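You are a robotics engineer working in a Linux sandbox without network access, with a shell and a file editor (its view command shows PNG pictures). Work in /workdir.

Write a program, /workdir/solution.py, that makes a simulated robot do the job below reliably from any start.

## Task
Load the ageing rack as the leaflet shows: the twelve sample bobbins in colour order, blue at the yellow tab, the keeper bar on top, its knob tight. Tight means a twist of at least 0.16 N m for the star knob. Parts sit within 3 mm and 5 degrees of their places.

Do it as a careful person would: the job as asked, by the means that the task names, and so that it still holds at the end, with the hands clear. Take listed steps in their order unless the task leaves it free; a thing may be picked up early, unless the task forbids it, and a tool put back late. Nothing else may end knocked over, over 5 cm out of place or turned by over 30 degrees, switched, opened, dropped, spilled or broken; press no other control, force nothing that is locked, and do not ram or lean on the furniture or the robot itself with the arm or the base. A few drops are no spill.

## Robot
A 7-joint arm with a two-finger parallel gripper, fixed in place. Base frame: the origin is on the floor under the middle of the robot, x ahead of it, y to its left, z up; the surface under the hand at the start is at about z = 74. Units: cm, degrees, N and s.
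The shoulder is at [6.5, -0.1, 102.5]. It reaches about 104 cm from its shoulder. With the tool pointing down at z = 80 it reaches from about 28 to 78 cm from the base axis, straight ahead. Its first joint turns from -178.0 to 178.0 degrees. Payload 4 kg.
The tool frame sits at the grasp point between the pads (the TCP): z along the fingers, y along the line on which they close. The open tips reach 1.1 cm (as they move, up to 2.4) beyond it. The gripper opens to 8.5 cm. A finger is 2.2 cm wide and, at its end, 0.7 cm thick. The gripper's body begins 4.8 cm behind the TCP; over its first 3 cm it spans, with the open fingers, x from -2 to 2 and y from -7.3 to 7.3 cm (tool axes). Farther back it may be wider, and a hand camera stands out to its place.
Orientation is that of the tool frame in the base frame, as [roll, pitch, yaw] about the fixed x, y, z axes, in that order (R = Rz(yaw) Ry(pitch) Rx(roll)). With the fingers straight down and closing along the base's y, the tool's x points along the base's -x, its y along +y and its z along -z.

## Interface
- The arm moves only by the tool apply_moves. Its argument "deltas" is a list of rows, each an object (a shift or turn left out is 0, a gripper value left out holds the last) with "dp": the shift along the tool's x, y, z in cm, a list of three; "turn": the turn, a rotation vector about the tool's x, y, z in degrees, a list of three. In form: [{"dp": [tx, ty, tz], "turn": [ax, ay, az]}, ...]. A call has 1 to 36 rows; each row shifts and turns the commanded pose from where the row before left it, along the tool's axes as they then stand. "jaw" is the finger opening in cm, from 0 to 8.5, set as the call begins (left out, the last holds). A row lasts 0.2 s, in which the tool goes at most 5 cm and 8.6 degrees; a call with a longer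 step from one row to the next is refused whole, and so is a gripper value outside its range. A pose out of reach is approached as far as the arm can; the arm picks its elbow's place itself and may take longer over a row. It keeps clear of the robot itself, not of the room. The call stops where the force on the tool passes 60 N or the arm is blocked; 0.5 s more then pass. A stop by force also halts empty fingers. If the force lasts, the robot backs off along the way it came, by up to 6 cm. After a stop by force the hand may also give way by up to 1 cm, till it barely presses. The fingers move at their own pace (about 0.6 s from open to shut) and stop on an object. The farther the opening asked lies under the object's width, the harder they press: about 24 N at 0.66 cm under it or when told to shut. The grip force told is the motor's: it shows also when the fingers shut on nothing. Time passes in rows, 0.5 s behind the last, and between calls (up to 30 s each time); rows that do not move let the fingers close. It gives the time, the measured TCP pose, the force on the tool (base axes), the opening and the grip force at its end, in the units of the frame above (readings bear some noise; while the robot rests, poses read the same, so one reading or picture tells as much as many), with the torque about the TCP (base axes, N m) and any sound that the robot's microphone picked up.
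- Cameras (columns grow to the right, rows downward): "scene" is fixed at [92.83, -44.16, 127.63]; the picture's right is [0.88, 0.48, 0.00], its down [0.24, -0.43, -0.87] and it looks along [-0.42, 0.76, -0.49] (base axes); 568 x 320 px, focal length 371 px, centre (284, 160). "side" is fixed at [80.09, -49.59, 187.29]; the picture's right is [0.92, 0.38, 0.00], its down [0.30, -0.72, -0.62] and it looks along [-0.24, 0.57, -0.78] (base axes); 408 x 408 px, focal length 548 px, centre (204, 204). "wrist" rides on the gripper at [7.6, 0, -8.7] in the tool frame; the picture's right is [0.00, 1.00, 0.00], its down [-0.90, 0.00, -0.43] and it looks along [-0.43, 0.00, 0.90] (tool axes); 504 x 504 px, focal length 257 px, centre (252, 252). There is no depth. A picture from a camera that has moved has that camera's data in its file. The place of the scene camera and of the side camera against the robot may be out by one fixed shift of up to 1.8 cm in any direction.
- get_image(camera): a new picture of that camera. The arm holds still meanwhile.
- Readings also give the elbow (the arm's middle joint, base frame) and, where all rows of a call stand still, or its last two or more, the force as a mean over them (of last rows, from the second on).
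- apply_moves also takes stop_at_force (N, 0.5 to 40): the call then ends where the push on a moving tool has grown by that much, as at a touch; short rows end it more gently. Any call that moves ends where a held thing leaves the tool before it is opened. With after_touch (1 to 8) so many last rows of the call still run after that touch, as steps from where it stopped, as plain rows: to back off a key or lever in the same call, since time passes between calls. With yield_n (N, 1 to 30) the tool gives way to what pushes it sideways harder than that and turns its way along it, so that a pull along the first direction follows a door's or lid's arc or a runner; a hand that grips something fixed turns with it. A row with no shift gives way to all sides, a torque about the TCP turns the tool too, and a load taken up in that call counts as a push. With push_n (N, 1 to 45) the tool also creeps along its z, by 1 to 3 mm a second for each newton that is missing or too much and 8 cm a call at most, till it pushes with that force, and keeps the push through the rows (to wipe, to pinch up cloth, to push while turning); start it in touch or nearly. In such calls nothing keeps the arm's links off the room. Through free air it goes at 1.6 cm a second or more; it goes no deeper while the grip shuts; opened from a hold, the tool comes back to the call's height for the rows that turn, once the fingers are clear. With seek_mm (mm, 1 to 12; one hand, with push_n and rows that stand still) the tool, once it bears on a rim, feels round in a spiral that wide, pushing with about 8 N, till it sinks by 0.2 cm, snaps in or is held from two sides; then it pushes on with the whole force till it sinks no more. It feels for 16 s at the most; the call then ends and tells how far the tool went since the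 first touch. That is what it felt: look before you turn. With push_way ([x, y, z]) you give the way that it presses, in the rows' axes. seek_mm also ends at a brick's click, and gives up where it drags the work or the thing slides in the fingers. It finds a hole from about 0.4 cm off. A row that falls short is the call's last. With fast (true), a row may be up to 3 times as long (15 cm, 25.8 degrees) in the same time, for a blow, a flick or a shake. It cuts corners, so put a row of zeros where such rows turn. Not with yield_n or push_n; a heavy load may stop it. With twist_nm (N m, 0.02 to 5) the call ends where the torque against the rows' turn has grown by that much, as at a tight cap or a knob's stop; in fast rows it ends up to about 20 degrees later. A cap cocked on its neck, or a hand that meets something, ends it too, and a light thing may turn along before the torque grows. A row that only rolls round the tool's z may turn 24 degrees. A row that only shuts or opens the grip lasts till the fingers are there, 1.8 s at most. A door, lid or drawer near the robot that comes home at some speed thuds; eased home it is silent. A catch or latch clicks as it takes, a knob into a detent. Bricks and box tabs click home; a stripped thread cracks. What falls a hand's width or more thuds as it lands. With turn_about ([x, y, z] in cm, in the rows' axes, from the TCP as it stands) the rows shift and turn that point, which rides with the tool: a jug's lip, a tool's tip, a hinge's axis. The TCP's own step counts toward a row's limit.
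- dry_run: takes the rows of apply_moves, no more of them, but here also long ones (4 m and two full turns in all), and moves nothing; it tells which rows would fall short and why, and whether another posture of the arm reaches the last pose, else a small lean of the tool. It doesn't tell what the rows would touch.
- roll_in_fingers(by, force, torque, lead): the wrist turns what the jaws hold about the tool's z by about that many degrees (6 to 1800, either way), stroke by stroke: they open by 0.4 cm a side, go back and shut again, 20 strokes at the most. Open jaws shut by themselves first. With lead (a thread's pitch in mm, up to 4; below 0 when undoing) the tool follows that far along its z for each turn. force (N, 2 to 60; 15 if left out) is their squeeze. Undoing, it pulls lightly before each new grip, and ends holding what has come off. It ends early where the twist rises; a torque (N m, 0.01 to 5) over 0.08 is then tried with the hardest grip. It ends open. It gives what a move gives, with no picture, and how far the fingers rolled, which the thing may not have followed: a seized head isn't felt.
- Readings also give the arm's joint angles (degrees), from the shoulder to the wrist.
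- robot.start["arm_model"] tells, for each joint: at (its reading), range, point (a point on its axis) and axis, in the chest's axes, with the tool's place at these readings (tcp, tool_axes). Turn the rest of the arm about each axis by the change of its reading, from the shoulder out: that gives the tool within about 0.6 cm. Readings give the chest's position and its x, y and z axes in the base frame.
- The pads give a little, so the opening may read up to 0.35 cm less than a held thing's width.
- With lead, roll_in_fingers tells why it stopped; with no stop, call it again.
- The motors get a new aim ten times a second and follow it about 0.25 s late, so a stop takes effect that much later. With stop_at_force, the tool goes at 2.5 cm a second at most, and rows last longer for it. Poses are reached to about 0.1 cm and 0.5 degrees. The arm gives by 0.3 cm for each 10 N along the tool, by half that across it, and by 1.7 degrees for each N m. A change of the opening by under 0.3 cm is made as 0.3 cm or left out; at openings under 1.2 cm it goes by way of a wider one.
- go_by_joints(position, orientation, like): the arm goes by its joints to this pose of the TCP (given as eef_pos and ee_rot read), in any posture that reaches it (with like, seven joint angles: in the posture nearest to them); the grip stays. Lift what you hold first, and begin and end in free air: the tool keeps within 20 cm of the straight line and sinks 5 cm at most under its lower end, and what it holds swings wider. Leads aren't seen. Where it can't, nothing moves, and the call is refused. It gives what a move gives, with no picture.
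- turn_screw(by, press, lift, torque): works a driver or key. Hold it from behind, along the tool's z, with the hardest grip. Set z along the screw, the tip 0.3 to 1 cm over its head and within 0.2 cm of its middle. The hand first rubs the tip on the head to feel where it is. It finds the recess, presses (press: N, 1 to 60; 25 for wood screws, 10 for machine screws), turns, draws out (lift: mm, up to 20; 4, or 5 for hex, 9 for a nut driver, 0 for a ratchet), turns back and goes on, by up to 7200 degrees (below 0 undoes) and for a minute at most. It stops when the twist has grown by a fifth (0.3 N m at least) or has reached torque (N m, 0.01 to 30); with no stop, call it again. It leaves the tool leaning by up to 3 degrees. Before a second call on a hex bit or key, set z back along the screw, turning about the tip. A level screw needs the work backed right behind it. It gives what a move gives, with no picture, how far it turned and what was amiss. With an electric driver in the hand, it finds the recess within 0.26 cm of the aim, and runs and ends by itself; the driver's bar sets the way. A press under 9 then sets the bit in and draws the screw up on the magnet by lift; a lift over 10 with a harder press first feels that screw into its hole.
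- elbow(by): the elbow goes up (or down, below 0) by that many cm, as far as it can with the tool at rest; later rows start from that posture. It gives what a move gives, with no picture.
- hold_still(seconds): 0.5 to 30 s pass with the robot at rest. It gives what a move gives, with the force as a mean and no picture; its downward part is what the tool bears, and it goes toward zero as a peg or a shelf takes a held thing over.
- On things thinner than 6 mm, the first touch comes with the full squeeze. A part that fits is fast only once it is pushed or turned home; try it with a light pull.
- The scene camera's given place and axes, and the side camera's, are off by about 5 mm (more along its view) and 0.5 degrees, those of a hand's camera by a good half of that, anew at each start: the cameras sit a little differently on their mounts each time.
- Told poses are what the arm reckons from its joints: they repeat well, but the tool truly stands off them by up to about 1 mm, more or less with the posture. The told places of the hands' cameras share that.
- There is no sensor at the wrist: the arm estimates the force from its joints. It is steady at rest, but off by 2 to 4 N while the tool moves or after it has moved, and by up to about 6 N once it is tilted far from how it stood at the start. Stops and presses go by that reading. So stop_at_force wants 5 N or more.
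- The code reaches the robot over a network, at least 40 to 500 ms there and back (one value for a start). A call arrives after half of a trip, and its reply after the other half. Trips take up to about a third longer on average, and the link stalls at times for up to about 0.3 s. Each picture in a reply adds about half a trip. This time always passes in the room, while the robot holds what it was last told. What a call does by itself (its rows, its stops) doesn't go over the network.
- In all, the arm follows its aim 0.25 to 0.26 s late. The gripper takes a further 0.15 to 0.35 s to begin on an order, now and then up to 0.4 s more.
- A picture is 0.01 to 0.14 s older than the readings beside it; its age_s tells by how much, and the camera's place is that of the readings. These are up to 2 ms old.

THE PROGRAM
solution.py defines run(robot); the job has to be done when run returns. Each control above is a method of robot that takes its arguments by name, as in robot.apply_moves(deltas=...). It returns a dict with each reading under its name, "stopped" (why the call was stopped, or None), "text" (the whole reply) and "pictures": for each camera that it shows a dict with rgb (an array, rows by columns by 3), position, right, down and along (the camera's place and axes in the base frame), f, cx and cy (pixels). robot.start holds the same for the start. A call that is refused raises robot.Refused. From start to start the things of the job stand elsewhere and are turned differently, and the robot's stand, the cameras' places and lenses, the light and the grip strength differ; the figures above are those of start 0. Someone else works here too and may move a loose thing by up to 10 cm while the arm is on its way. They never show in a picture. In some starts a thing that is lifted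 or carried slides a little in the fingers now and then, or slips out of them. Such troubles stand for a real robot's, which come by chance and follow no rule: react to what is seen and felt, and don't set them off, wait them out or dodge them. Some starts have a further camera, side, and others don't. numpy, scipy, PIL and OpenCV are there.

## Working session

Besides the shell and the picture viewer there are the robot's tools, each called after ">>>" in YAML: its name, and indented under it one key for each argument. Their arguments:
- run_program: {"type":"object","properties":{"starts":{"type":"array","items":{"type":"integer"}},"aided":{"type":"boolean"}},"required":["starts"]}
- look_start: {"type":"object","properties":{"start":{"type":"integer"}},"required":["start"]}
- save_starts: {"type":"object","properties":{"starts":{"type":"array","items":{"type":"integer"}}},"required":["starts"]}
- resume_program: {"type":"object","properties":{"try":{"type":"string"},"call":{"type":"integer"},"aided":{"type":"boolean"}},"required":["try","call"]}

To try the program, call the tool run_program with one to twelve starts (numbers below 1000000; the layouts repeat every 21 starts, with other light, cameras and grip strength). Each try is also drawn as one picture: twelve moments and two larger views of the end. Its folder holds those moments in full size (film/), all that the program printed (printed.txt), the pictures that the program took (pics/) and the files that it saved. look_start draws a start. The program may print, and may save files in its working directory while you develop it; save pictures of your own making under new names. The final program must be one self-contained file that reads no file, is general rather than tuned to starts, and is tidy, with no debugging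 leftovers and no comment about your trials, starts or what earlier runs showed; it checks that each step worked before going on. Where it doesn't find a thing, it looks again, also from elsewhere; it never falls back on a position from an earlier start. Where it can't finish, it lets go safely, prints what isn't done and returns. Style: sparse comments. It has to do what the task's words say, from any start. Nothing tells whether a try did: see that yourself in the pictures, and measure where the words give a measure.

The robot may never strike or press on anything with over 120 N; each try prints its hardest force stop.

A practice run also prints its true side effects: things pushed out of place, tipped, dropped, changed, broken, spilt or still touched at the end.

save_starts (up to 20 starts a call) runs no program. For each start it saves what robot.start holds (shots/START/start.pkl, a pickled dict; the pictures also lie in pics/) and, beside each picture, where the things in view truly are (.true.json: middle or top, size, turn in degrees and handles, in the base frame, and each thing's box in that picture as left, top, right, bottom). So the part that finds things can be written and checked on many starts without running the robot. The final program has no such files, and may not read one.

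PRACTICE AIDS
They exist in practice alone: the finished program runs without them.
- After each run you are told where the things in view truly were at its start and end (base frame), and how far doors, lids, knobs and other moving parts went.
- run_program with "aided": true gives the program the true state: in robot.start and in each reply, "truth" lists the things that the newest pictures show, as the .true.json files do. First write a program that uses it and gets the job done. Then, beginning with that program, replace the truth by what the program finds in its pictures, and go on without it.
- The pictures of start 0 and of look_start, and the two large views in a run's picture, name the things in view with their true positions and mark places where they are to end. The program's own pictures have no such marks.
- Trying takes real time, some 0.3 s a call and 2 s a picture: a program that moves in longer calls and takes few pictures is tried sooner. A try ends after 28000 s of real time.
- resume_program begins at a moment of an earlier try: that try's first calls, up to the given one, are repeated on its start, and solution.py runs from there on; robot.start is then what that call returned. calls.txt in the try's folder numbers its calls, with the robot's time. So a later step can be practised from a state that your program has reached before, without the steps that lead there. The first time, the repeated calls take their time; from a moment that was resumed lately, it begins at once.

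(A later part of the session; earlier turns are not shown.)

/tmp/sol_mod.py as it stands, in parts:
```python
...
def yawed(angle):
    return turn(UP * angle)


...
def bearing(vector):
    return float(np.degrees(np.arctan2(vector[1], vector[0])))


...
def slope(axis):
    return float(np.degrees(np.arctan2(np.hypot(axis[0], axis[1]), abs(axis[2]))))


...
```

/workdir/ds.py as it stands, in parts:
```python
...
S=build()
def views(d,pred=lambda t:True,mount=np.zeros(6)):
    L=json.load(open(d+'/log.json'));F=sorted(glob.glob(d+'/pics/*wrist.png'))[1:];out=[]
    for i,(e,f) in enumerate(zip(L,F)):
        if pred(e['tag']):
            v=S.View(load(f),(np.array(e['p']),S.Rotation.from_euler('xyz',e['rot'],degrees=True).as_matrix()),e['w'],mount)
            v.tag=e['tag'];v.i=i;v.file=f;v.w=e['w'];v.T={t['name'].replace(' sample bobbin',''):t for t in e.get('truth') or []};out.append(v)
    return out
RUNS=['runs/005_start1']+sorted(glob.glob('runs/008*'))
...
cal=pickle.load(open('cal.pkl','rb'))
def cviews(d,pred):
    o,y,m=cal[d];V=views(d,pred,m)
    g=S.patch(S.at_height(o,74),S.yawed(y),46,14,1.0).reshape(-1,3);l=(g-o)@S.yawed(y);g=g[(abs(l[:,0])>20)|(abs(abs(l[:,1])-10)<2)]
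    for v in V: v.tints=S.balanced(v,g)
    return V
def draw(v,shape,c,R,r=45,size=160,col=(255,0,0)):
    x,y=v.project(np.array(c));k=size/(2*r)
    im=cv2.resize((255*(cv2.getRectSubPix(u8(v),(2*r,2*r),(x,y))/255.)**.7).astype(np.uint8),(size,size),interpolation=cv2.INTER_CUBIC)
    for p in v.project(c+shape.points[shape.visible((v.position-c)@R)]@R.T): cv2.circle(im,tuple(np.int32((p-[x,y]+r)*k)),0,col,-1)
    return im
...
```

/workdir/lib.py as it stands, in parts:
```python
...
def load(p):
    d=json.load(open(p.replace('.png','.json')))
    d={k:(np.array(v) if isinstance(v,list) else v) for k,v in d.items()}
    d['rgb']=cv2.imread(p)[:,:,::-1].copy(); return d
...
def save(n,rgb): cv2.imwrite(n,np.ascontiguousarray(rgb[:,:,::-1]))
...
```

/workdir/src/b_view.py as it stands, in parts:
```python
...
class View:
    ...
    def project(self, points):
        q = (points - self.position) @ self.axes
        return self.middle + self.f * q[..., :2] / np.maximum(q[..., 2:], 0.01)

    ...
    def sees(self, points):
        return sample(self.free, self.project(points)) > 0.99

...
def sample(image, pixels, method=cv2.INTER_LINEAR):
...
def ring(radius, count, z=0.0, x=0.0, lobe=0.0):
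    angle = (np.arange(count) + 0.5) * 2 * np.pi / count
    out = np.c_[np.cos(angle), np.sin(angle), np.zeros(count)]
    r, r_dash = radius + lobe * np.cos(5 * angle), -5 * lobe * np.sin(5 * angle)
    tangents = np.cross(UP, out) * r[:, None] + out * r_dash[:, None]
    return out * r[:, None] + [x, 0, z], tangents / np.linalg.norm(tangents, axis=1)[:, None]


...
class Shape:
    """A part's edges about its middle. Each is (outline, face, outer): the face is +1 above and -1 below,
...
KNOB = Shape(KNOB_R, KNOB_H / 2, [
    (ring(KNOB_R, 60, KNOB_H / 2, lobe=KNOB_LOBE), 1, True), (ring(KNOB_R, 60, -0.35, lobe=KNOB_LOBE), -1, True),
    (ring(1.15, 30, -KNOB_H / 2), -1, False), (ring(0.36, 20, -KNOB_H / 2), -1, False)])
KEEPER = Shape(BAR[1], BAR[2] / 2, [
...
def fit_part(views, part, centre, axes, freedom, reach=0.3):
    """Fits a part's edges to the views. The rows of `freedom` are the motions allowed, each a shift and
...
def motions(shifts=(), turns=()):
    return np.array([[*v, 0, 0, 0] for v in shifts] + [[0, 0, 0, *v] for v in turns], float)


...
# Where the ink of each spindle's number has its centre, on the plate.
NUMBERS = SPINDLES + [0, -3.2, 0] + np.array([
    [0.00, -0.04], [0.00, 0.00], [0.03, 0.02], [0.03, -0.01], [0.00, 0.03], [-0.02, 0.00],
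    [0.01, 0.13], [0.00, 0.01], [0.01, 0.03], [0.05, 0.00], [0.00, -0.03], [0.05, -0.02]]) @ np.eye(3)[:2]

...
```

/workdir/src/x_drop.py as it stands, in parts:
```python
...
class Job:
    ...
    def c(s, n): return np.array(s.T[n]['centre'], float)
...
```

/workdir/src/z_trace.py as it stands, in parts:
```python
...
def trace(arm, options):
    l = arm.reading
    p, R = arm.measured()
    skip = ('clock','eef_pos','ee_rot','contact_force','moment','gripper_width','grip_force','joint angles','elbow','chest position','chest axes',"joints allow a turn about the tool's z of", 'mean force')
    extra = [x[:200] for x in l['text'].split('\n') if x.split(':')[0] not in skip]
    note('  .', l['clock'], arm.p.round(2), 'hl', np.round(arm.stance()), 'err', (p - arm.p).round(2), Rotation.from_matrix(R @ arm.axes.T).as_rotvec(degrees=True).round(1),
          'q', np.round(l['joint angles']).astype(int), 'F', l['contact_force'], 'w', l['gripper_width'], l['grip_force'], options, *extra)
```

View /workdir/v/a.png

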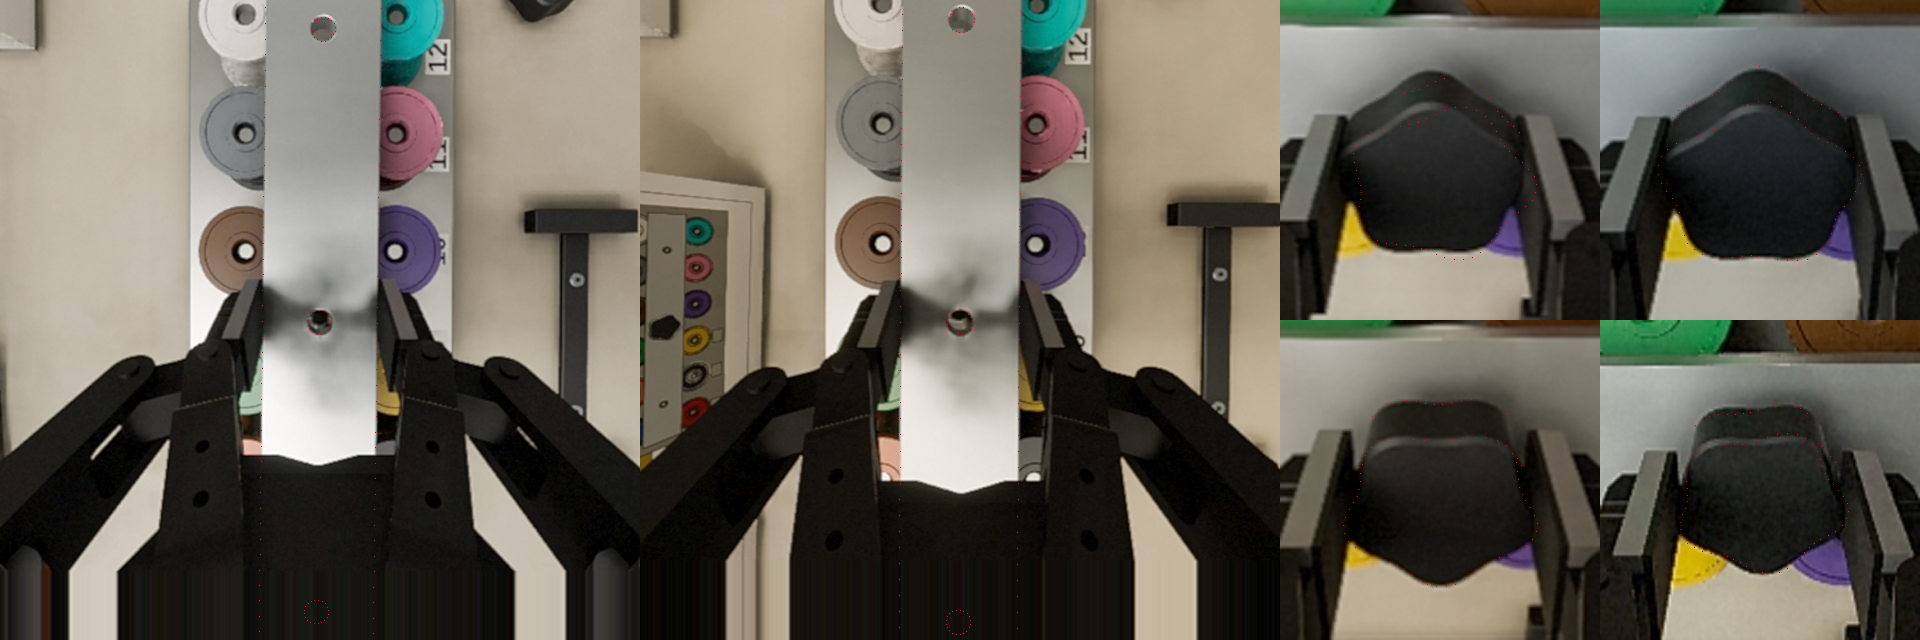

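```bash
cd /workdir && cat > t13.py <<'E'
from ds import *
np.set_printoptions(precision=2,suppress=True,linewidth=200)
V=[]
for d in RUNS:
    for v in cviews(d,lambda t:t.split()[-1]=='knob'):
        if 'star knob' in v.T: v.d=d;V.append(v)
def mk(R,lobe,zt,zl): return S.Shape(R,1,[(S.ring(R,60,zt,lobe=lobe),1,True),(S.ring(R,60,zl,lobe=lobe),-1,True)])
out=[]
for R in(1.76,1.8,1.84):
  for lobe in(.11,.15):
    for zt in(.9,1.0):
      for zl in(-.2,-.4,-.6):
        sh=mk(R,lobe,zt,zl);E=[]
        for v in V:
            t=v.T['star knob'];c=np.array(t['centre']);c1,r1,s=S.fit_part([v],sh,c,S.yawed(t['yaw']-18),S.motions(np.eye(3)*.5,[S.UP*3]))
            E.append([*((c1-c)@S.yawed(S.bearing(v.tool[1][:,0]))),s])
        E=np.array(E);out.append((E[:,3].mean(),R,lobe,zt,zl,E[:,:3].mean(0),E[:,:3].std(0)))
for o in sorted(out,key=lambda o:-o[0])[:8]: print(round(o[0],3),*o[1:])
E
python t13.py
```

```text
0.862 1.76 0.11 0.9 -0.4 [0.29 0.01 0.45] [0.15 0.07 0.27]
0.857 1.84 0.11 1.0 -0.4 [ 0.02  0.01 -0.13] [0.13 0.06 0.18]
0.856 1.8 0.11 1.0 -0.4 [0.14 0.01 0.1 ] [0.12 0.07 0.23]
0.852 1.8 0.11 0.9 -0.4 [0.18 0.01 0.24] [0.14 0.07 0.23]
0.85 1.8 0.15 0.9 -0.4 [0.15 0.01 0.19] [0.15 0.06 0.21]
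0.847 1.84 0.15 1.0 -0.4 [ 0.01  0.01 -0.15] [0.12 0.06 0.16]
0.846 1.76 0.15 0.9 -0.4 [0.28 0.01 0.43] [0.15 0.06 0.25]
0.846 1.8 0.15 1.0 -0.4 [0.12 0.01 0.06] [0.12 0.06 0.21]
```

```bash
cd /workdir && cat src/x_knob.py; cut -c1-420 runs/007_start1/printed.txt | head -24; python - <<'E'
import pickle
s=pickle.load(open('shots/0/start.pkl','rb'));print(s['arm_model'])
E
grep '^  \.' runs/008_start0/printed.txt | cut -c1-150 | awk 'NR<=24' | sed 's/err.*q/q/'
```

```text
def run(robot):
    a = Arm(robot)
    def pic():
        r = robot.get_image(camera='wrist'); print([(t['centre'], t['yaw'], t['foot_top_z']) for t in r['truth'] if 'knob' in t['name'] or 'bar' in t['name']])
    for i in range(3):
        a.reading = robot.roll_in_fingers(by=720, lead=1.25, torque=0.25, force=20)
        a.p, a.axes = a.measured(); trace(a, {}); print(list(a.reading)); pic()
    a.go(a.p, a.axes); a.grip(0); a.rest(3)
    for i in range(3):
        a.run([{"dp": [0.0] * 3, "turn": [0, 0, 1.0]}] * 10, twist_nm=0.22); a.rest(3); pic()
    a.grip(6); a.go(a.p + UP * 10)
  . 495.6 [52.31 29.65 82.6 ] hl [-40.  -1.] err [0. 0. 0.] [0. 0. 0.] q [ 38  45  11  82 -10  54 -64] F [-0.2, -0.3, -0.9] [0.06, -0.09, -0.1] w 5.72 0.1 {} fingers rolled: 450.0 strokes: 5 stopped: the twist at the wrist rose to the torque asked for
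['stopped', 'text', 'clock', 'eef_pos', 'ee_rot', 'contact_force', 'mean force', 'moment', 'gripper_width', 'grip_force', 'joint angles', 'elbow', 'chest position', 'chest axes', 'fingers rolled', 'strokes', 'truth', 'pictures']
[([52.3, 29.6, 79.2], -45.0, [78.8, 79.6]), ([52.3, 29.7, 80.6], -46.0, [79.6, 81.6])]
  . 508.1 [52.31 29.66 82.61] hl [-43.  -1.] err [0. 0. 0.] [0. 0. 0.] q [ 39  45  12  82 -11  54 -67] F [0.3, -0.6, 0.8] [0.17, 0.07, -0.1] w 5.72 0.0 {} fingers rolled: 2.0 strokes: 2 stopped: the twist at the wrist rose to the torque asked for
['stopped', 'text', 'clock', 'eef_pos', 'ee_rot', 'contact_force', 'mean force', 'moment', 'gripper_width', 'grip_force', 'joint angles', 'elbow', 'chest position', 'chest axes', 'fingers rolled', 'strokes', 'truth', 'pictures']
[([52.3, 29.6, 79.2], -45.0, [78.8, 79.6]), ([52.3, 29.7, 80.6], -50.0, [79.6, 81.6])]
  . 520.5 [52.31 29.66 82.61] hl [-46.  -1.] err [0. 0. 0.] [0. 0. 0.] q [ 39  45  12  82 -12  54 -70] F [1.0, -0.9, 0.6] [0.17, 0.11, -0.09] w 5.72 0.1 {} fingers rolled: 2.0 strokes: 2 stopped: the twist at the wrist rose to the torque asked for
['stopped', 'text', 'clock', 'eef_pos', 'ee_rot', 'contact_force', 'mean force', 'moment', 'gripper_width', 'grip_force', 'joint angles', 'elbow', 'chest position', 'chest axes', 'fingers rolled', 'strokes', 'truth', 'pictures']
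[([52.3, 29.6, 79.2], -45.0, [78.8, 79.6]), ([52.3, 29.7, 80.6], -50.0, [79.6, 81.6])]
  . 521.6 [52.31 29.66 82.61] hl [-46.  -1.] err [0. 0. 0.] [0. 0. 0.] q [ 39  45  12  82 -12  54 -70] F [0.8, -0.9, 0.5] [0.17, 0.08, -0.08] w 5.72 0.0 {}
  . 523.4 [52.31 29.66 82.61] hl [-46.  -1.] err [0.   0.   0.01] [0. 0. 0.] q [ 39  45  12  82 -12  54 -70] F [0.9, -0.8, 0.8] [0.18, 0.08, -0.07] w 3.84 41.4 {'jaw': 0.0}
  . 524.7 [52.31 29.66 82.61] hl [-46.  -1.] err [0.   0.   0.01] [0. 0. 0.] q [ 39  45  12  82 -12  54 -70] F [0.9, -0.9, 0.8] [0.19, 0.1, -0.08] w 3.84 41.7 {}
  . 525.8 [52.31 29.66 82.61] hl [-56.  -1.] err [0.01 0.   0.01] [ 0.  -0.1  9.3] q [ 39  45  13  82 -12  54 -70] F [1.6, 0.1, 0.1] [0.03, 0.17, -0.3] w 3.84 42.2 {'twist_nm': 0.22} stopped in row 3: the torque grew by the amount asked; the commanded pose is now the measured one
  . 527.0 [52.32 29.66 82.62] hl [-47.  -1.] err [0. 0. 0.] [0. 0. 0.] q [ 39  45  13  82 -12  54 -70] F [1.6, 0.2, -0.1] [0.03, 0.18, -0.34] w 3.84 41.9 {}
[([52.3, 29.6, 79.2], -45.0, [78.8, 79.6]), ([52.3, 29.7, 80.6], -51.0, [79.6, 81.6])]
  . 528.5 [52.32 29.66 82.62] hl [-57.  -1.] err [0. 0. 0.] [ 0.  -0.1  9.6] q [ 39  45  13  82 -12  54 -71] F [1.6, 0.3, 0.1] [-0.06, 0.18, -0.16] w 3.84 41.9 {'twist_nm': 0.22} stopped in row 3: the torque grew by the amount asked; the commanded pose is now the measured one
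  . 529.8 [52.32 29.66 82.62] hl [-48.  -1.] err [0. 0. 0.] [0. 0. 0.] q [ 39  45  13  82 -12  54 -71] F [1.4, 0.3, 0.1] [-0.06, 0.14, -0.17] w 3.84 42.3 {}
[([52.3, 29.6, 79.2], -45.0, [78.8, 79.6]), ([52.3, 29.7, 80.6], -51.0, [79.6, 81.6])]
  . 531.1 [52.32 29.66 82.62] hl [-58.  -1.] err [-0.01  0.    0.  ] [ 0.  -0.1  9.3] q [ 40  45  13  82 -12  54 -71] F [0.5, 0.5, 0.5] [-0.06, 0.07, -0.17] w 3.84 41.8 {'twist_nm': 0.22} stopped in row 3: the torque grew by the amount asked; the commanded pose is now the measured one
  . 532.4 [52.31 29.66 82.62] hl [-48.  -1.] err [0. 0. 0.] [0. 0. 0.] q [ 39  45  13  82 -12  54 -71] F [0.5, 0.5, 0.5] [-0.04, 0.08, -0.19] w 3.84 42.3 {}
[([52.3, 29.6, 79.2], -45.0, [78.8, 79.6]), ([52.3, 29.7, 80.6], -52.0, [79.6, 81.6])]
  . 534.1 [52.31 29.66 82.62] hl [-48.  -1.] err [ 0.    0.01 -0.01] [0.  0.  0.1] q [ 39  45  13  82 -12  54 -71] F [0.6, 0.6, 0.4] [-0.07, 0.1, -0.1] w 6.04 0.0 {'jaw': 6.0}
  . 535.4 [52.31 29.66 92.62] hl [-48.  -1.] err [ 0.03 -0.02  0.02] [-0.  -0.1  0.1] q [ 40  38  14  75 -10  68 -73] F [0.5, 1.0, 0.3] [-0.19, 0.05, -0.13] w 6.04 0.0 {}
{'at': [76.67, 6.73, -1.67, 92.2, 0.18, 81.09, 101.68], 'range': [[-175.0, 175.0], [-126.0, 126.0], [-175.0, 175.0], [2.0, 145.0], [-175.0, 175.0], [-117.0, 117.0], [-175.0, 175.0]], 'point': [[6.0, 0.0, -12.84], [6.52, -0.12, 0.0], [7.71, 2.13, 20.89], [7.66, 4.65, 41.79], [11.19, 24.95, 38.56], [13.28, 35.2, 36.91], [13.26, 35.2, 20.17]], 'axis': [[0.0, 0.0, 1.0], [-0.9731, 0.2306, 0.0], [-0.027, -0.114, -0.9931], [-0.9793, 0.2023, 0.0034], [-0.1993, -0.9676, 0.1552], [-0.9794, 0.2018, 0.0003], [0.0003, 0.0003, 1.0]], 'slides': [False, False, False, False, False, False, False], 'tcp': [13.25, 35.2, 5.96], 'tool_axes': [[-1.0, -0.0006, 0.0003], [-0.0006, 1.0, -0.0003], [-0.0003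, -0.0003, -1.0]]}
  . 1.4 [ 13.25  35.19 110.  ] hl [180.   0.] q [ 76   6  -2  90   0  84 102] F [1.5, 0.0, -0.7] [0.02, 0.26, -0.07
  . 7.3 [ 40.4   24.09 112.  ] hl [35. 30.] q [ 35  -6   0 106   0  50   0] F [0.0, 1.4, -0.4] [-0.05, 0.11, 0.0
  . 11.0 [ 15.63  42.54 102.79] hl [45. 32.] q [ 53   8 -45 113  42  48 -77] F [2.4, -1.5, -0.1] [0.4, 0.45, 0.1
  . 12.9 [ 26.23  31.93 102.79] hl [45. 32.] q [ 54  -7 -11 126  17  32 -32] F [1.2, 1.4, 1.0] [0.0, 0.34, -0.09
  . 15.6 [ 36.84  21.32 102.79] hl [45. 32.] q [ 55 -10  24 128  -7  31  20] F [2.0, -0.2, 0.3] [0.18, 0.28, 
  . 17.7 [ 47.45  10.72 102.79] hl [45. 32.] q [ 51   4  56 117 -39  46  74] F [1.2, 0.7, -0.4] [0.14, 0.12, -0.
  . 19.8 [ 58.05   0.11 102.79] hl [45. 32.] q [ 23  25  57  97 -56  70  96] F [-0.4, 1.4, 1.1] [-0.01, 0.24, -0
  . 22.8 [38.69 27.42 96.1 ] hl [45. 25.] q [ 90  11  60 124 -30  30  36] F [1.2, 0.0, -0.8] [0.2, 0.18, 0.08
  . 26.1 [52.47 21.26 86.1 ] hl [120.  25.] q [ 21  44  19  84 -38  70 132] F [1.3, -0.1, 1.0] [-0.23, 0.15, 
  . 29.2 [44.08 28.56 88.5 ] hl [45.  0.] q [ 68  39  50  96 -33  61  37] F [0.9, 1.5, 1.2] [-0.24, 0.21, 0.1
  . 32.8 [43.64 29.84 94.1 ] hl [-45.  25.] q [ 96  56  86  92 -36  70 -56] F [-0.5, 2.3, 0.7] [-0.14, 0.03, 0.0
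  . 35.6 [33.04 40.45 83.1 ] hl [-45.  25.] q [107  69  79  89 -44  72 -73] F [-0.6, 1.2, 1.8] [0.06, 0.08, 0
  . 38.1 [40.82 32.67 83.1 ] hl [-45.  25.] q [ 99  67  79  97 -46  63 -58] F [0.0, 0.1, -0.4] [-0.06, 0.13, 
  . 39.7 [47.89 25.6  83.1 ] hl [-45.  25.] q [ 87  64  77 100 -47  55 -47] F [0.9, -0.2, 0.8] [0.16, 0.28, 0.08
  . 42.5 [63.1 13.4 84.9] hl [-17.  25.] q [ 56  50  59 100 -52  35   6] F [0.0, -0.2, 2.0] [0.14, 0.17, 0.09] w
  . 44.8 [63.1 13.4 80.4] hl [-17.  25.] q [ 53  53  53 101 -57  29  10] F [-0.7, 2.1, -0.2] [-0.11, -0.02, -
  . 46.9 [63.1 13.4 76.9] hl [-17.  25.] q [ 51  56  49 102 -63  25  14] F [-0.1, 1.2, 2.1] [-0.04, 0.31, 0.0
  . 49.0 [63.1 13.4 76.9] hl [-17.  25.] q [ 51  56  49 102 -63  25  14] F [0.1, 1.0, 2.0] [-0.01, 0.35, 0.05
  . 51.2 [37.85 42.14 82.4 ] hl [-45.  25.] q [ 70  53  67 101 -49  40 -10] F [-0.1, -0.9, -0.5] [0.16, 0.
  . 54.3 [ 58.01  19.24 105.56] hl [-22.  25.] q [ 75  41  82  84 -32  66 -19] F [-0.5, 0.7, -0.4] [0.06, 0.1
  . 58.2 [35.9 54.4 84.9] hl [31. 25.] q [ 99  52  55  92 -47  37   0] F [2.3, 1.4, 1.2] [-0.14, 0.47, 0.07] 
  . 60.4 [35.9 54.4 80.4] hl [31. 25.] q [ 97  55  50  94 -50  31   2] F [-0.4, -0.6, -1.1] [0.23, -0.14, 0.0
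  . 62.6 [35.9 54.4 76.9] hl [31. 25.] q [ 96  58  47  94 -54  27   5] F [0.3, 1.3, 0.6] [0.0, 0.14, 0.09] w 
  . 64.6 [35.9 54.4 76.9] hl [31. 25.] q [ 96  58  47  94 -54  27   5] F [0.4, 1.3, 0.7] [0.0, 0.14, 0.09] w 
```

```bash
cd /workdir && cat > t14.py <<'E'
from ds import *
np.set_printoptions(precision=2,suppress=True,linewidth=200)
ims=[]
for d in RUNS:
    o,y,m=cal[d];Q=S.yawed(y);V=views(d,lambda t:t=='calib',m)
    E=[]
    for k,sp in enumerate(list(S.SPINDLES)+[[-11.2,0,0],[0,0,0],[11.2,0,0]]):
        h,r=(3.2,.36) if k<12 else (5.2,.31)
        sh=S.Shape(r,0,[(S.ring(r,24),1,False)]);c=o+Q@sp+S.UP*h
        c1,_,s=S.fit_part(V,sh,c,np.eye(3),S.motions(np.eye(3)*.3),reach=.2);E.append([*((c1-c)@Q),s])
    E=np.array(E);print(d,'spindles',np.median(E[:12],0),E[:12].std(0),'pins',E[12:].ravel())
    if len(ims)<2:
        ims.append(np.hstack([draw(v,sh,c,np.eye(3),16,240) for v in V if v.sees(c[None])[0]][:5]))
save('v/a.png',np.vstack(ims))
E
python t14.py
```

```text
runs/005_start1 spindles [ 0.   -0.04  0.12  0.72] [0.03 0.03 0.06 0.05] pins [-0.   -0.03  0.01  0.79  0.01 -0.07  0.03  0.83  0.02 -0.01 -0.09  0.76]
runs/008_start0 spindles [ 0.01 -0.03  0.08  0.72] [0.05 0.02 0.07 0.06] pins [ 0.06 -0.07  0.09  0.78  0.02 -0.06 -0.01  0.85  0.08 -0.02 -0.23  0.79]
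runs/008_start13 spindles [ 0.01 -0.04  0.1   0.71] [0.03 0.02 0.06 0.06] pins [ 0.02 -0.03  0.03  0.76 -0.   -0.08  0.02  0.79 -0.01 -0.03 -0.    0.71]
runs/008_start16 spindles [ 0.   -0.05  0.09  0.74] [0.04 0.02 0.05 0.04] pins [-0.01 -0.03  0.01  0.78  0.03 -0.08  0.04  0.88 -0.04 -0.02  0.1   0.82]
runs/008_start19 spindles [ 0.01 -0.03  0.09  0.8 ] [0.04 0.03 0.07 0.06] pins [ 0.02 -0.04  0.12  0.8   0.03 -0.07 -0.02  0.89  0.01 -0.   -0.07  0.75]
runs/008_start6 spindles [-0.02 -0.03  0.1   0.79] [0.06 0.03 0.06 0.05] pins [-0.   -0.08  0.07  0.8  -0.   -0.08 -0.01  0.97  0.04 -0.01 -0.06  0.8 ]
runs/008_start8 spindles [-0.02 -0.03  0.08  0.72] [0.05 0.03 0.05 0.05] pins [ 0.   -0.06  0.11  0.79 -0.01 -0.07  0.04  0.83  0.11 -0.04 -0.2   0.79]
```

View /workdir/v/a.png

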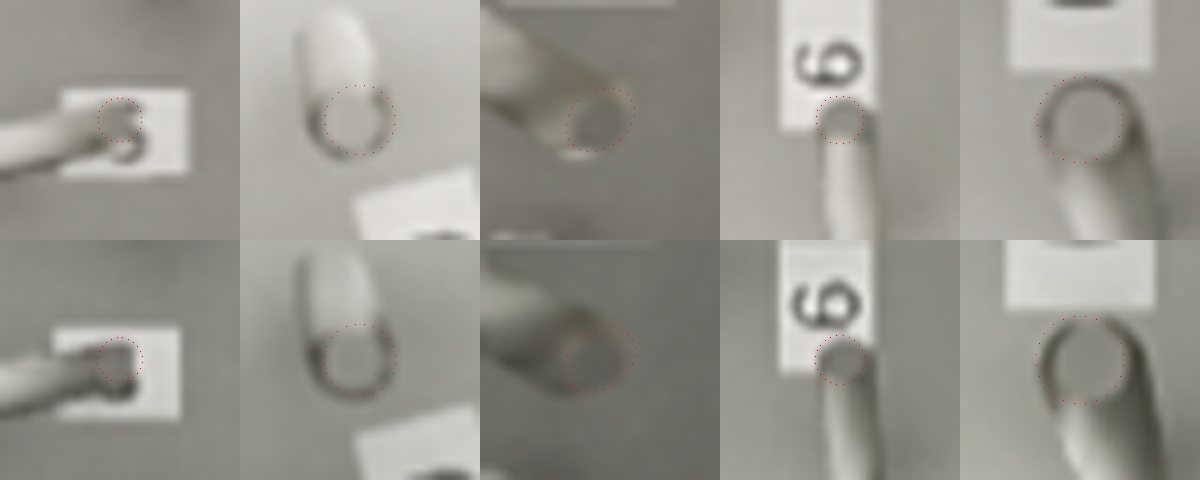

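```bash
cd /workdir && cp -r src src_v0 && cat > src/a_core.py <<'E'
"""Load the ageing rack: twelve bobbins in colour order, the keeper bar, the star knob."""
import cv2
import numpy as np
from scipy import ndimage
from scipy.optimize import least_squares, linear_sum_assignment
from scipy.spatial.transform import Rotation

UP = np.array([0.0, 0.0, 1.0])
ORDER = ("blue", "orange", "green", "brown", "grey", "white",
         "red", "black", "yellow", "purple", "pink", "teal")

# Sizes in cm. The rack's frame: origin on the plate under the stud, x away from the tab.
TABLE_GUESS = 74.0
PLATE = (17.5, 7.8, 1.2)
SPINDLES = np.array([[5.6 * (k % 6 - 2.5), 3.6 if k < 6 else -3.6, 0.0] for k in range(12)])
SPINDLE_H, PIN_H, PIN_X = 3.3, 5.2, 11.2
BOBBIN_R, BOBBIN_H, BORE_R = 2.2, 3.6, 0.52
BAR = (16.5, 2.2, 0.8)
BAR_REST, BAR_HOLE_R = 1.2, 0.46
KNOB_R, KNOB_LOBE, KNOB_H = 1.83, 0.125, 2.0
CARD_LEAN, CARDS = np.radians(28), ((21.0, 26.5), (10.0, 23.1))

CAMERA = np.array([7.6, 0.0, -8.7])
UPPER_ARM, FOREARM, WRIST = 42.1, 31.4, 31.0
LEAN = 25.0  # at this lean of the tool the hand camera looks straight down
TORQUE = 0.28


class Failed(Exception):
    """The job can't go on."""


class Retry(Exception):
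    """A step went wrong; the part has to be looked for anew."""


def flat(angle):
    return np.array([np.cos(np.radians(angle)), np.sin(np.radians(angle)), 0.0])


def unit(vectors):
    return vectors / np.maximum(np.linalg.norm(vectors, axis=-1, keepdims=True), 1e-9)


def turn(vector):
    return Rotation.from_rotvec(vector, degrees=True).as_matrix()


def yawed(angle):
    return turn(UP * angle)


def tipped(axis):
    """The shortest turn that takes the vertical to an axis."""
    return Rotation.align_vectors([axis], [UP])[0].as_matrix()


def wrap(angle, period=360.0):
    return (angle + period / 2) % period - period / 2


def bearing(vector):
    return float(np.degrees(np.arctan2(vector[1], vector[0])))


def between(a, b):
    return float(np.degrees(np.arctan2(np.linalg.norm(np.cross(a, b)), np.dot(a, b))))


def swing(axes, other):
    return float(np.degrees(Rotation.from_matrix(axes.T @ other).magnitude()))


def apart(a, b):
    return float(np.hypot(a[0] - b[0], a[1] - b[1]))


def at_height(point, z):
    return np.array([point[0], point[1], z])


def attitude(head, lean, roll=0.0):
    """Tool axes with the camera on the side `head` and the fingers leaning that way."""
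    return Rotation.from_euler("ZYX", [head, -lean, 180 + roll], degrees=True).as_matrix()


# ---------------------------------------------------------------- clearance

def tip_reach(opening):
    """How far the finger tips stand beyond the TCP."""
    return np.sqrt(5.75 ** 2 - (opening / 2 - 0.55) ** 2) - 3.3


def hand_shape(opening):
    """Spheres (x, y, z, radius) in the tool frame that cover the hand and the wrist."""
    tip, spheres = tip_reach(opening), []
    outline = ((0.35, 0.75), (1.0, 0.8), (1.8, 1.2), (2.6, 1.7), (3.5, 2.3), (4.6, 3.1), (5.6, 3.1))
    for side in (-1, 1):
        for back, thick in outline:
            for x in (-0.75, 0.0, 0.75) if back < 2 else (-1.0, 0.0, 1.0):
                spheres.append((x, side * (opening / 2 + thick - 0.35), tip - back, 0.37))
        spheres += [(0, side * 5.3, -6.5, 2.0), (0, side * 5.2, -8.5, 2.0), (0, side * 2.3, -6.6, 2.0),
                    (6.0, side * 3.0, -15.5, 2.4)]
    spheres += [(8.1, 0, -9.9, 2.1), (5.2, 0, -11.5, 1.4), (-4.6, 0, -10.0, 2.3), (0, 0, -10.5, 4.0)]
    spheres += [(0, 0, -z, 4.9) for z in (15, 19, 23, 27, 31)]
    return np.array(spheres)


def depth(spheres, axes):
    """How far a shape hangs below the TCP."""
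    return float((spheres[:, 3] - spheres[:, :3] @ axes[2]).max())


def outside(*gaps):
    gaps = np.array(gaps)
    return np.linalg.norm(np.maximum(gaps, 0), axis=0) + np.minimum(gaps.max(0), 0)


def drum(centre, axes, radius, half):
    """A cylinder, as the function that gives the distances of points from it."""
    def distance(points):
        x, y, z = ((points - centre) @ axes).T
        return outside(np.hypot(x, y) - radius, abs(z) - half)
    return distance


def box(centre, axes, halves):
    return lambda points: outside(*(abs((points - centre) @ axes) - halves).T)


def wedge(foot, yaw, half_x, height):
    """A card that leans back from the middle of its lower edge, with its stand."""
    axes = yawed(yaw)

    def distance(points):
        x, y, z = ((points - foot) @ axes).T
        front = z * np.sin(CARD_LEAN) - y * np.cos(CARD_LEAN)
        return outside(abs(x) - half_x, np.maximum(front, y - 0.75 * height), z - height)
    return distance


def distances(points, solids):
    return np.min([solid(points) for solid in solids], axis=0)


def clearance(poses, spheres, solids):
    if not solids:
        return np.inf
    points = np.concatenate([p + spheres[:, :3] @ axes.T for p, axes in poses])
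    return float((distances(points, solids) - np.tile(spheres[:, 3], len(poses))).min())


# ---------------------------------------------------------------- the arm

class Arm:
    """Keeps the commanded pose (p, axes) and the last reading."""

    def __init__(self, robot):
        self.robot = robot
        self.reading = robot.start
        self.p, self.axes = self.measured()
        first_joint = robot.start["arm_model"]["point"][0]
        self.shoulder = np.array(robot.start["chest position"]) + at_height(first_joint, 0.0)

    def measured(self):
        axes = Rotation.from_euler("xyz", self.reading["ee_rot"], degrees=True).as_matrix()
        return np.array(self.reading["eef_pos"], float), axes

    @property
    def width(self):
        return self.reading["gripper_width"]

    def azimuth(self, p):
        return bearing(p - self.shoulder)

    def stance(self, p, axes):
        """A pose's heading, within half a turn of the arm's own, its lean and its roll."""
        azimuth = self.azimuth(p)
        return np.array([azimuth + wrap(bearing(axes[:, 0]) - azimuth), np.degrees(np.arcsin(axes[2, 0])),
                         np.degrees(np.arctan2(-axes[2, 1], -axes[2, 2]))])

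    def strain(self, p, axes):
        """How awkward a pose is with the elbow up: 0 at ease, infinite out of reach."""
        arm = p - WRIST * axes[:, 2] - self.shoulder
        span, radius = np.linalg.norm(arm), np.hypot(arm[0], arm[1])
        if not 27.5 < span < 72.3 or radius < 14:
            return np.inf
        along = (span ** 2 + UPPER_ARM ** 2 - FOREARM ** 2) / (2 * span)
        above = unit(np.cross(arm, np.cross(UP, arm)))
        forearm = arm * (1 - along / span) - above * np.sqrt(UPPER_ARM ** 2 - along ** 2)
        bend = between(forearm, axes[:, 2])
        twist = between(np.cross(axes[:, 2], forearm), axes[:, 1])
        excess = [(28 - bend) / 25, (bend - 104) / 6, (twist - 135) / 25, (span - 69.5) / 4, (31 - span) / 4,
                  (20 - radius) / 8]
        return float(np.maximum(excess, 0).sum())

    def rows(self, poses, step):
        rows, p, axes = [], self.p, self.axes
        for goal, goal_axes in poses:
            spin = Rotation.from_matrix(axes.T @ goal_axes).as_rotvec(degrees=True)
            n = int(max(1, np.ceil(np.linalg.norm(goal - p) / step), np.ceil(np.linalg.norm(spin) / 8.4)))
            for k in range(n):
                shift = (axes @ turn(spin * k / n)).T @ (goal - p) / n
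                rows.append({"dp": shift.tolist(), "turn": (spin / n).tolist()})
            p, axes = goal, goal_axes
        return rows

    def run(self, rows, **options):
        """Runs rows; tells whether they all ran."""
        for first in range(0, len(rows), 36):
            part = rows[first:first + 36]
            self.reading = self.robot.apply_moves(deltas=part, **options)
            for row in part:
                self.p = self.p + self.axes @ row["dp"]
                self.axes = self.axes @ turn(row["turn"])
            trace(self, options)
            p, axes = self.measured()
            if self.reading["stopped"] or "push_n" in options:
                self.p, self.axes = p, axes
                return not self.reading["stopped"]
            if np.linalg.norm(p - self.p) > 1.0 or swing(axes, self.axes) > 4:
                self.p, self.axes = p, axes
                return False
        return True

    def follow(self, poses, step=4.0, **options):
        return self.run(self.rows(poses, step), **options)

    def shift(self, by, step=3.0, **options):
        return self.follow([(self.p + by, self.axes)], step, **options)

    def aim(self, p, axes, step=3.0, **options):
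        """Moves by what the measured pose lacks of a goal."""
        now, now_axes = self.measured()
        return self.follow([(self.p + p - now, axes @ now_axes.T @ self.axes)], step, **options)

    def rest(self, count=1, **options):
        return self.run([{"dp": [0.0] * 3, "turn": [0.0] * 3}] * count, **options)

    def grip(self, opening):
        self.rest(jaw=float(opening))

    def call(self, control, **arguments):
        """Uses a control that picks its own motion."""
        self.reading = getattr(self.robot, control)(**arguments)
        self.p, self.axes = self.measured()
        trace(self, {control: arguments})

    def by_joints(self, p, head, lean):
        azimuth = self.azimuth(p)
        self.call("go_by_joints", position=p.tolist(), like=[azimuth, 10, 0, 90, 0, 55, wrap(head - azimuth)],
                  orientation=Rotation.from_matrix(attitude(head, lean)).as_euler("xyz", degrees=True).tolist())

    def raise_elbow(self):
        across = unit(np.cross(UP, self.p - WRIST * self.axes[:, 2] - self.shoulder))
        if abs((np.array(self.reading["elbow"]) - self.shoulder) @ across) > 14:
            self.call("elbow", by=25)


def glide(stops, step):
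    """Poses along straight lines through stops (p, stance), at most a step apart."""
    poses = []
    for (p0, stance0), (p1, stance1) in zip(stops, stops[1:]):
        n = int(max(1, np.ceil(np.linalg.norm(p1 - p0) / step), np.ceil(np.linalg.norm(stance1 - stance0) / (2 * step))))
        poses += [(p0 + (p1 - p0) * t, attitude(*(stance0 + (stance1 - stance0) * t))) for t in np.arange(1, n + 1) / n]
    return poses
E
python - <<'E'
s=open('src/b_view.py').read()
s=s.replace("NUMBERS = SPINDLES + [0, -3.2, 0] + np.array([\n    [0.00, -0.04], [0.00, 0.00], [0.03, 0.02], [0.03, -0.01], [0.00, 0.03], [-0.02, 0.00],\n    [0.01, 0.13], [0.00, 0.01], [0.01, 0.03], [0.05, 0.00], [0.00, -0.03], [0.05, -0.02]])",
"NUMBERS = SPINDLES + [0, -3.16, 0] + np.array([\n    [-0.01, -0.05], [-0.01, -0.03], [0.03, 0.02], [0.05, 0.00], [0.00, 0.03], [-0.02, 0.00],\n    [0.01, 0.13], [0.00, 0.01], [0.01, 0.03], [0.07, 0.00], [0.00, -0.03], [0.02, 0.00]])")
s=s.replace("(ring(KNOB_R, 60, KNOB_H / 2, lobe=KNOB_LOBE), 1, True), (ring(KNOB_R, 60, -0.35, lobe=KNOB_LOBE), -1, True),\n    (ring(1.15, 30, -KNOB_H / 2), -1, False), (ring(0.36, 20, -KNOB_H / 2), -1, False)])",
"(ring(KNOB_R, 60, 0.95, lobe=KNOB_LOBE), 1, True), (ring(KNOB_R, 60, -0.4, lobe=KNOB_LOBE), -1, True)])")
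open('src/b_view.py','w').write(s)
E
cat >> ds.py <<'E'
S.slope=lambda a:min(S.between(a,S.UP),S.between(a,-S.UP))
E
cat > t15.py <<'E'
from ds import *
np.set_printoptions(precision=2,suppress=True,linewidth=200)
print(S.attitude(30,20).round(3), S.yawed(30)@np.diag([1,-1,-1])@S.turn([0,20,0]))
class R: start=pickle.load(open('shots/0/start.pkl','rb'))
a=S.Arm(R);print(a.shoulder,a.stance(np.array([50,20,80]),S.attitude(30,20,12)))
for r in (32,40,50,60,70,80,86):
    print(r,[np.array([a.strain(a.shoulder*[1,1,0]+[r,0,77],S.attitude(h,l)) for h in(0,45,90,130)]) for l in (-20,0,25,45,60)])
# side colours
D={}
for d in RUNS:
    V=cviews(d,lambda t:t in('first','survey'));T={}
    for v in V: T.update(v.T)
    for n in S.ORDER:
        c=np.array(T[n]['centre']);cols=[]
        for v in V:
            if S.slope(v.position-c)<18: continue
            b=S.bearing(v.position-c);P=np.array([c+S.flat(b+k)*1.9+S.UP*z for k in range(-50,51,20) for z in(-1,-.5,0)])
            if v.sees(P).all(): cols.append(np.median(S.sample(v.tints,v.project(P)),0))
        D.setdefault(n,[]).append(np.median(cols,0) if cols else np.full(3,np.nan))
for n in D: print(n,np.array(D[n]).round(3).ravel())
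E
python t15.py
```

```text
[[ 0.81  0.5   0.3 ]
 [ 0.47 -0.87  0.17]
 [ 0.34  0.   -0.94]] [[ 0.81  0.5   0.3 ]
 [ 0.47 -0.87  0.17]
 [ 0.34  0.   -0.94]]
[  6.     0.   102.47] [30. 20. 12.]
32 [array([ 0.,  0.,  0., inf]), array([0.43, 0.43, 0.43, 0.43]), array([ inf,  inf, 0.75, 1.01]), array([ inf,  inf, 1.3 , 1.23]), array([ inf,  inf, 1.48, 1.29])]
40 [array([0.  , 0.  , 0.  , 0.35]), array([0.03, 0.03, 0.03, 0.03]), array([ inf, 0.89, 0.23, 0.78]), array([ inf, 1.98, 0.87, 0.98]), array([ inf, 1.32, 1.1 , 1.01])]
50 [array([0.  , 0.  , 0.  , 0.09]), array([0., 0., 0., 0.]), array([2.66, 0.17, 0.  , 0.54]), array([2.47, 1.21, 0.35, 0.63]), array([ inf, 1.79, 0.58, 2.89])]
60 [array([0.3, 0. , 0. , 0. ]), array([0., 0., 0., 0.]), array([0.84, 0.  , 0.  , 0.26]), array([1.8 , 0.34, 0.  ,  inf]), array([1.8, 1.1, 0. , inf])]
70 [array([ inf,  inf, 0.35, 0.  ]), array([0.18, 0.18, 0.18, 0.18]), array([0.28, 0.  , 0.44,  inf]), array([2.17, 0.  ,  inf,  inf]), array([1.8 , 0.37,  inf,  inf])]
80 [array([inf, inf, inf, inf]), array([inf, inf, inf, inf]), array([0.  , 0.47,  inf,  inf]), array([2.79, 0.  ,  inf,  inf]), array([1.8, 0. , inf, inf])]
86 [array([inf, inf, inf, inf]), array([inf, inf, inf, inf]), array([inf, inf, inf, inf]), array([0.82, 0.69,  inf,  inf]), array([2.07, 0.22,  inf,  inf])]
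blue [0.   0.05 0.24 0.   0.03 0.15 0.   0.05 0.23 0.   0.04 0.21 0.   0.04 0.17 0.   0.03 0.19 0.   0.05 0.2 ]
orange [0.13 0.01 0.   0.1  0.01 0.   0.11 0.01 0.   0.08 0.01 0.   0.09 0.01 0.   0.07 0.   0.   0.18 0.02 0.  ]
green [0.   0.11 0.01 0.   0.02 0.   0.   0.16 0.01 0.   0.14 0.01 0.   0.1  0.01 0.   0.06 0.   0.   0.12 0.01]
brown [0.01 0.   0.   0.   0.   0.   0.01 0.   0.   0.01 0.   0.   0.01 0.   0.   0.   0.   0.   0.02 0.   0.  ]
grey [0.1  0.11 0.11 0.06 0.08 0.09 0.14 0.14 0.13 0.1  0.11 0.12  nan  nan  nan 0.09 0.1  0.11 0.11 0.13 0.12]
white [ nan  nan  nan 0.22 0.22 0.19  nan  nan  nan 0.48 0.46 0.39 0.41 0.38 0.31 0.14 0.13 0.1  0.53 0.48 0.39]
red [0.05 0.   0.   0.06 0.   0.   0.05 0.   0.   0.05 0.   0.   0.05 0.   0.   0.04 0.   0.   0.11 0.   0.  ]
black [0.   0.   0.   0.   0.   0.   0.   0.   0.   0.   0.   0.   0.   0.   0.   0.   0.   0.   0.01 0.   0.  ]
yellow [0.46 0.23 0.   0.18 0.09 0.   0.5  0.26 0.   0.48 0.25 0.   0.47 0.25 0.   0.38 0.19 0.   0.39 0.2  0.  ]
purple [0.01 0.   0.03 0.01 0.   0.03 0.02 0.01 0.03 0.01 0.   0.02 0.01 0.   0.02 0.01 0.   0.02 0.03 0.01 0.06]
pink [0.85 0.22 0.34 0.71 0.15 0.29 0.79 0.17 0.26 0.88 0.22 0.37 0.79 0.19 0.29 0.8  0.18 0.3  0.88 0.26 0.36]
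teal [0.   0.09 0.07  nan  nan  nan  nan  nan  nan  nan  nan  nan 0.   0.04 0.03 0.   0.05 0.05  nan  nan  nan]
```

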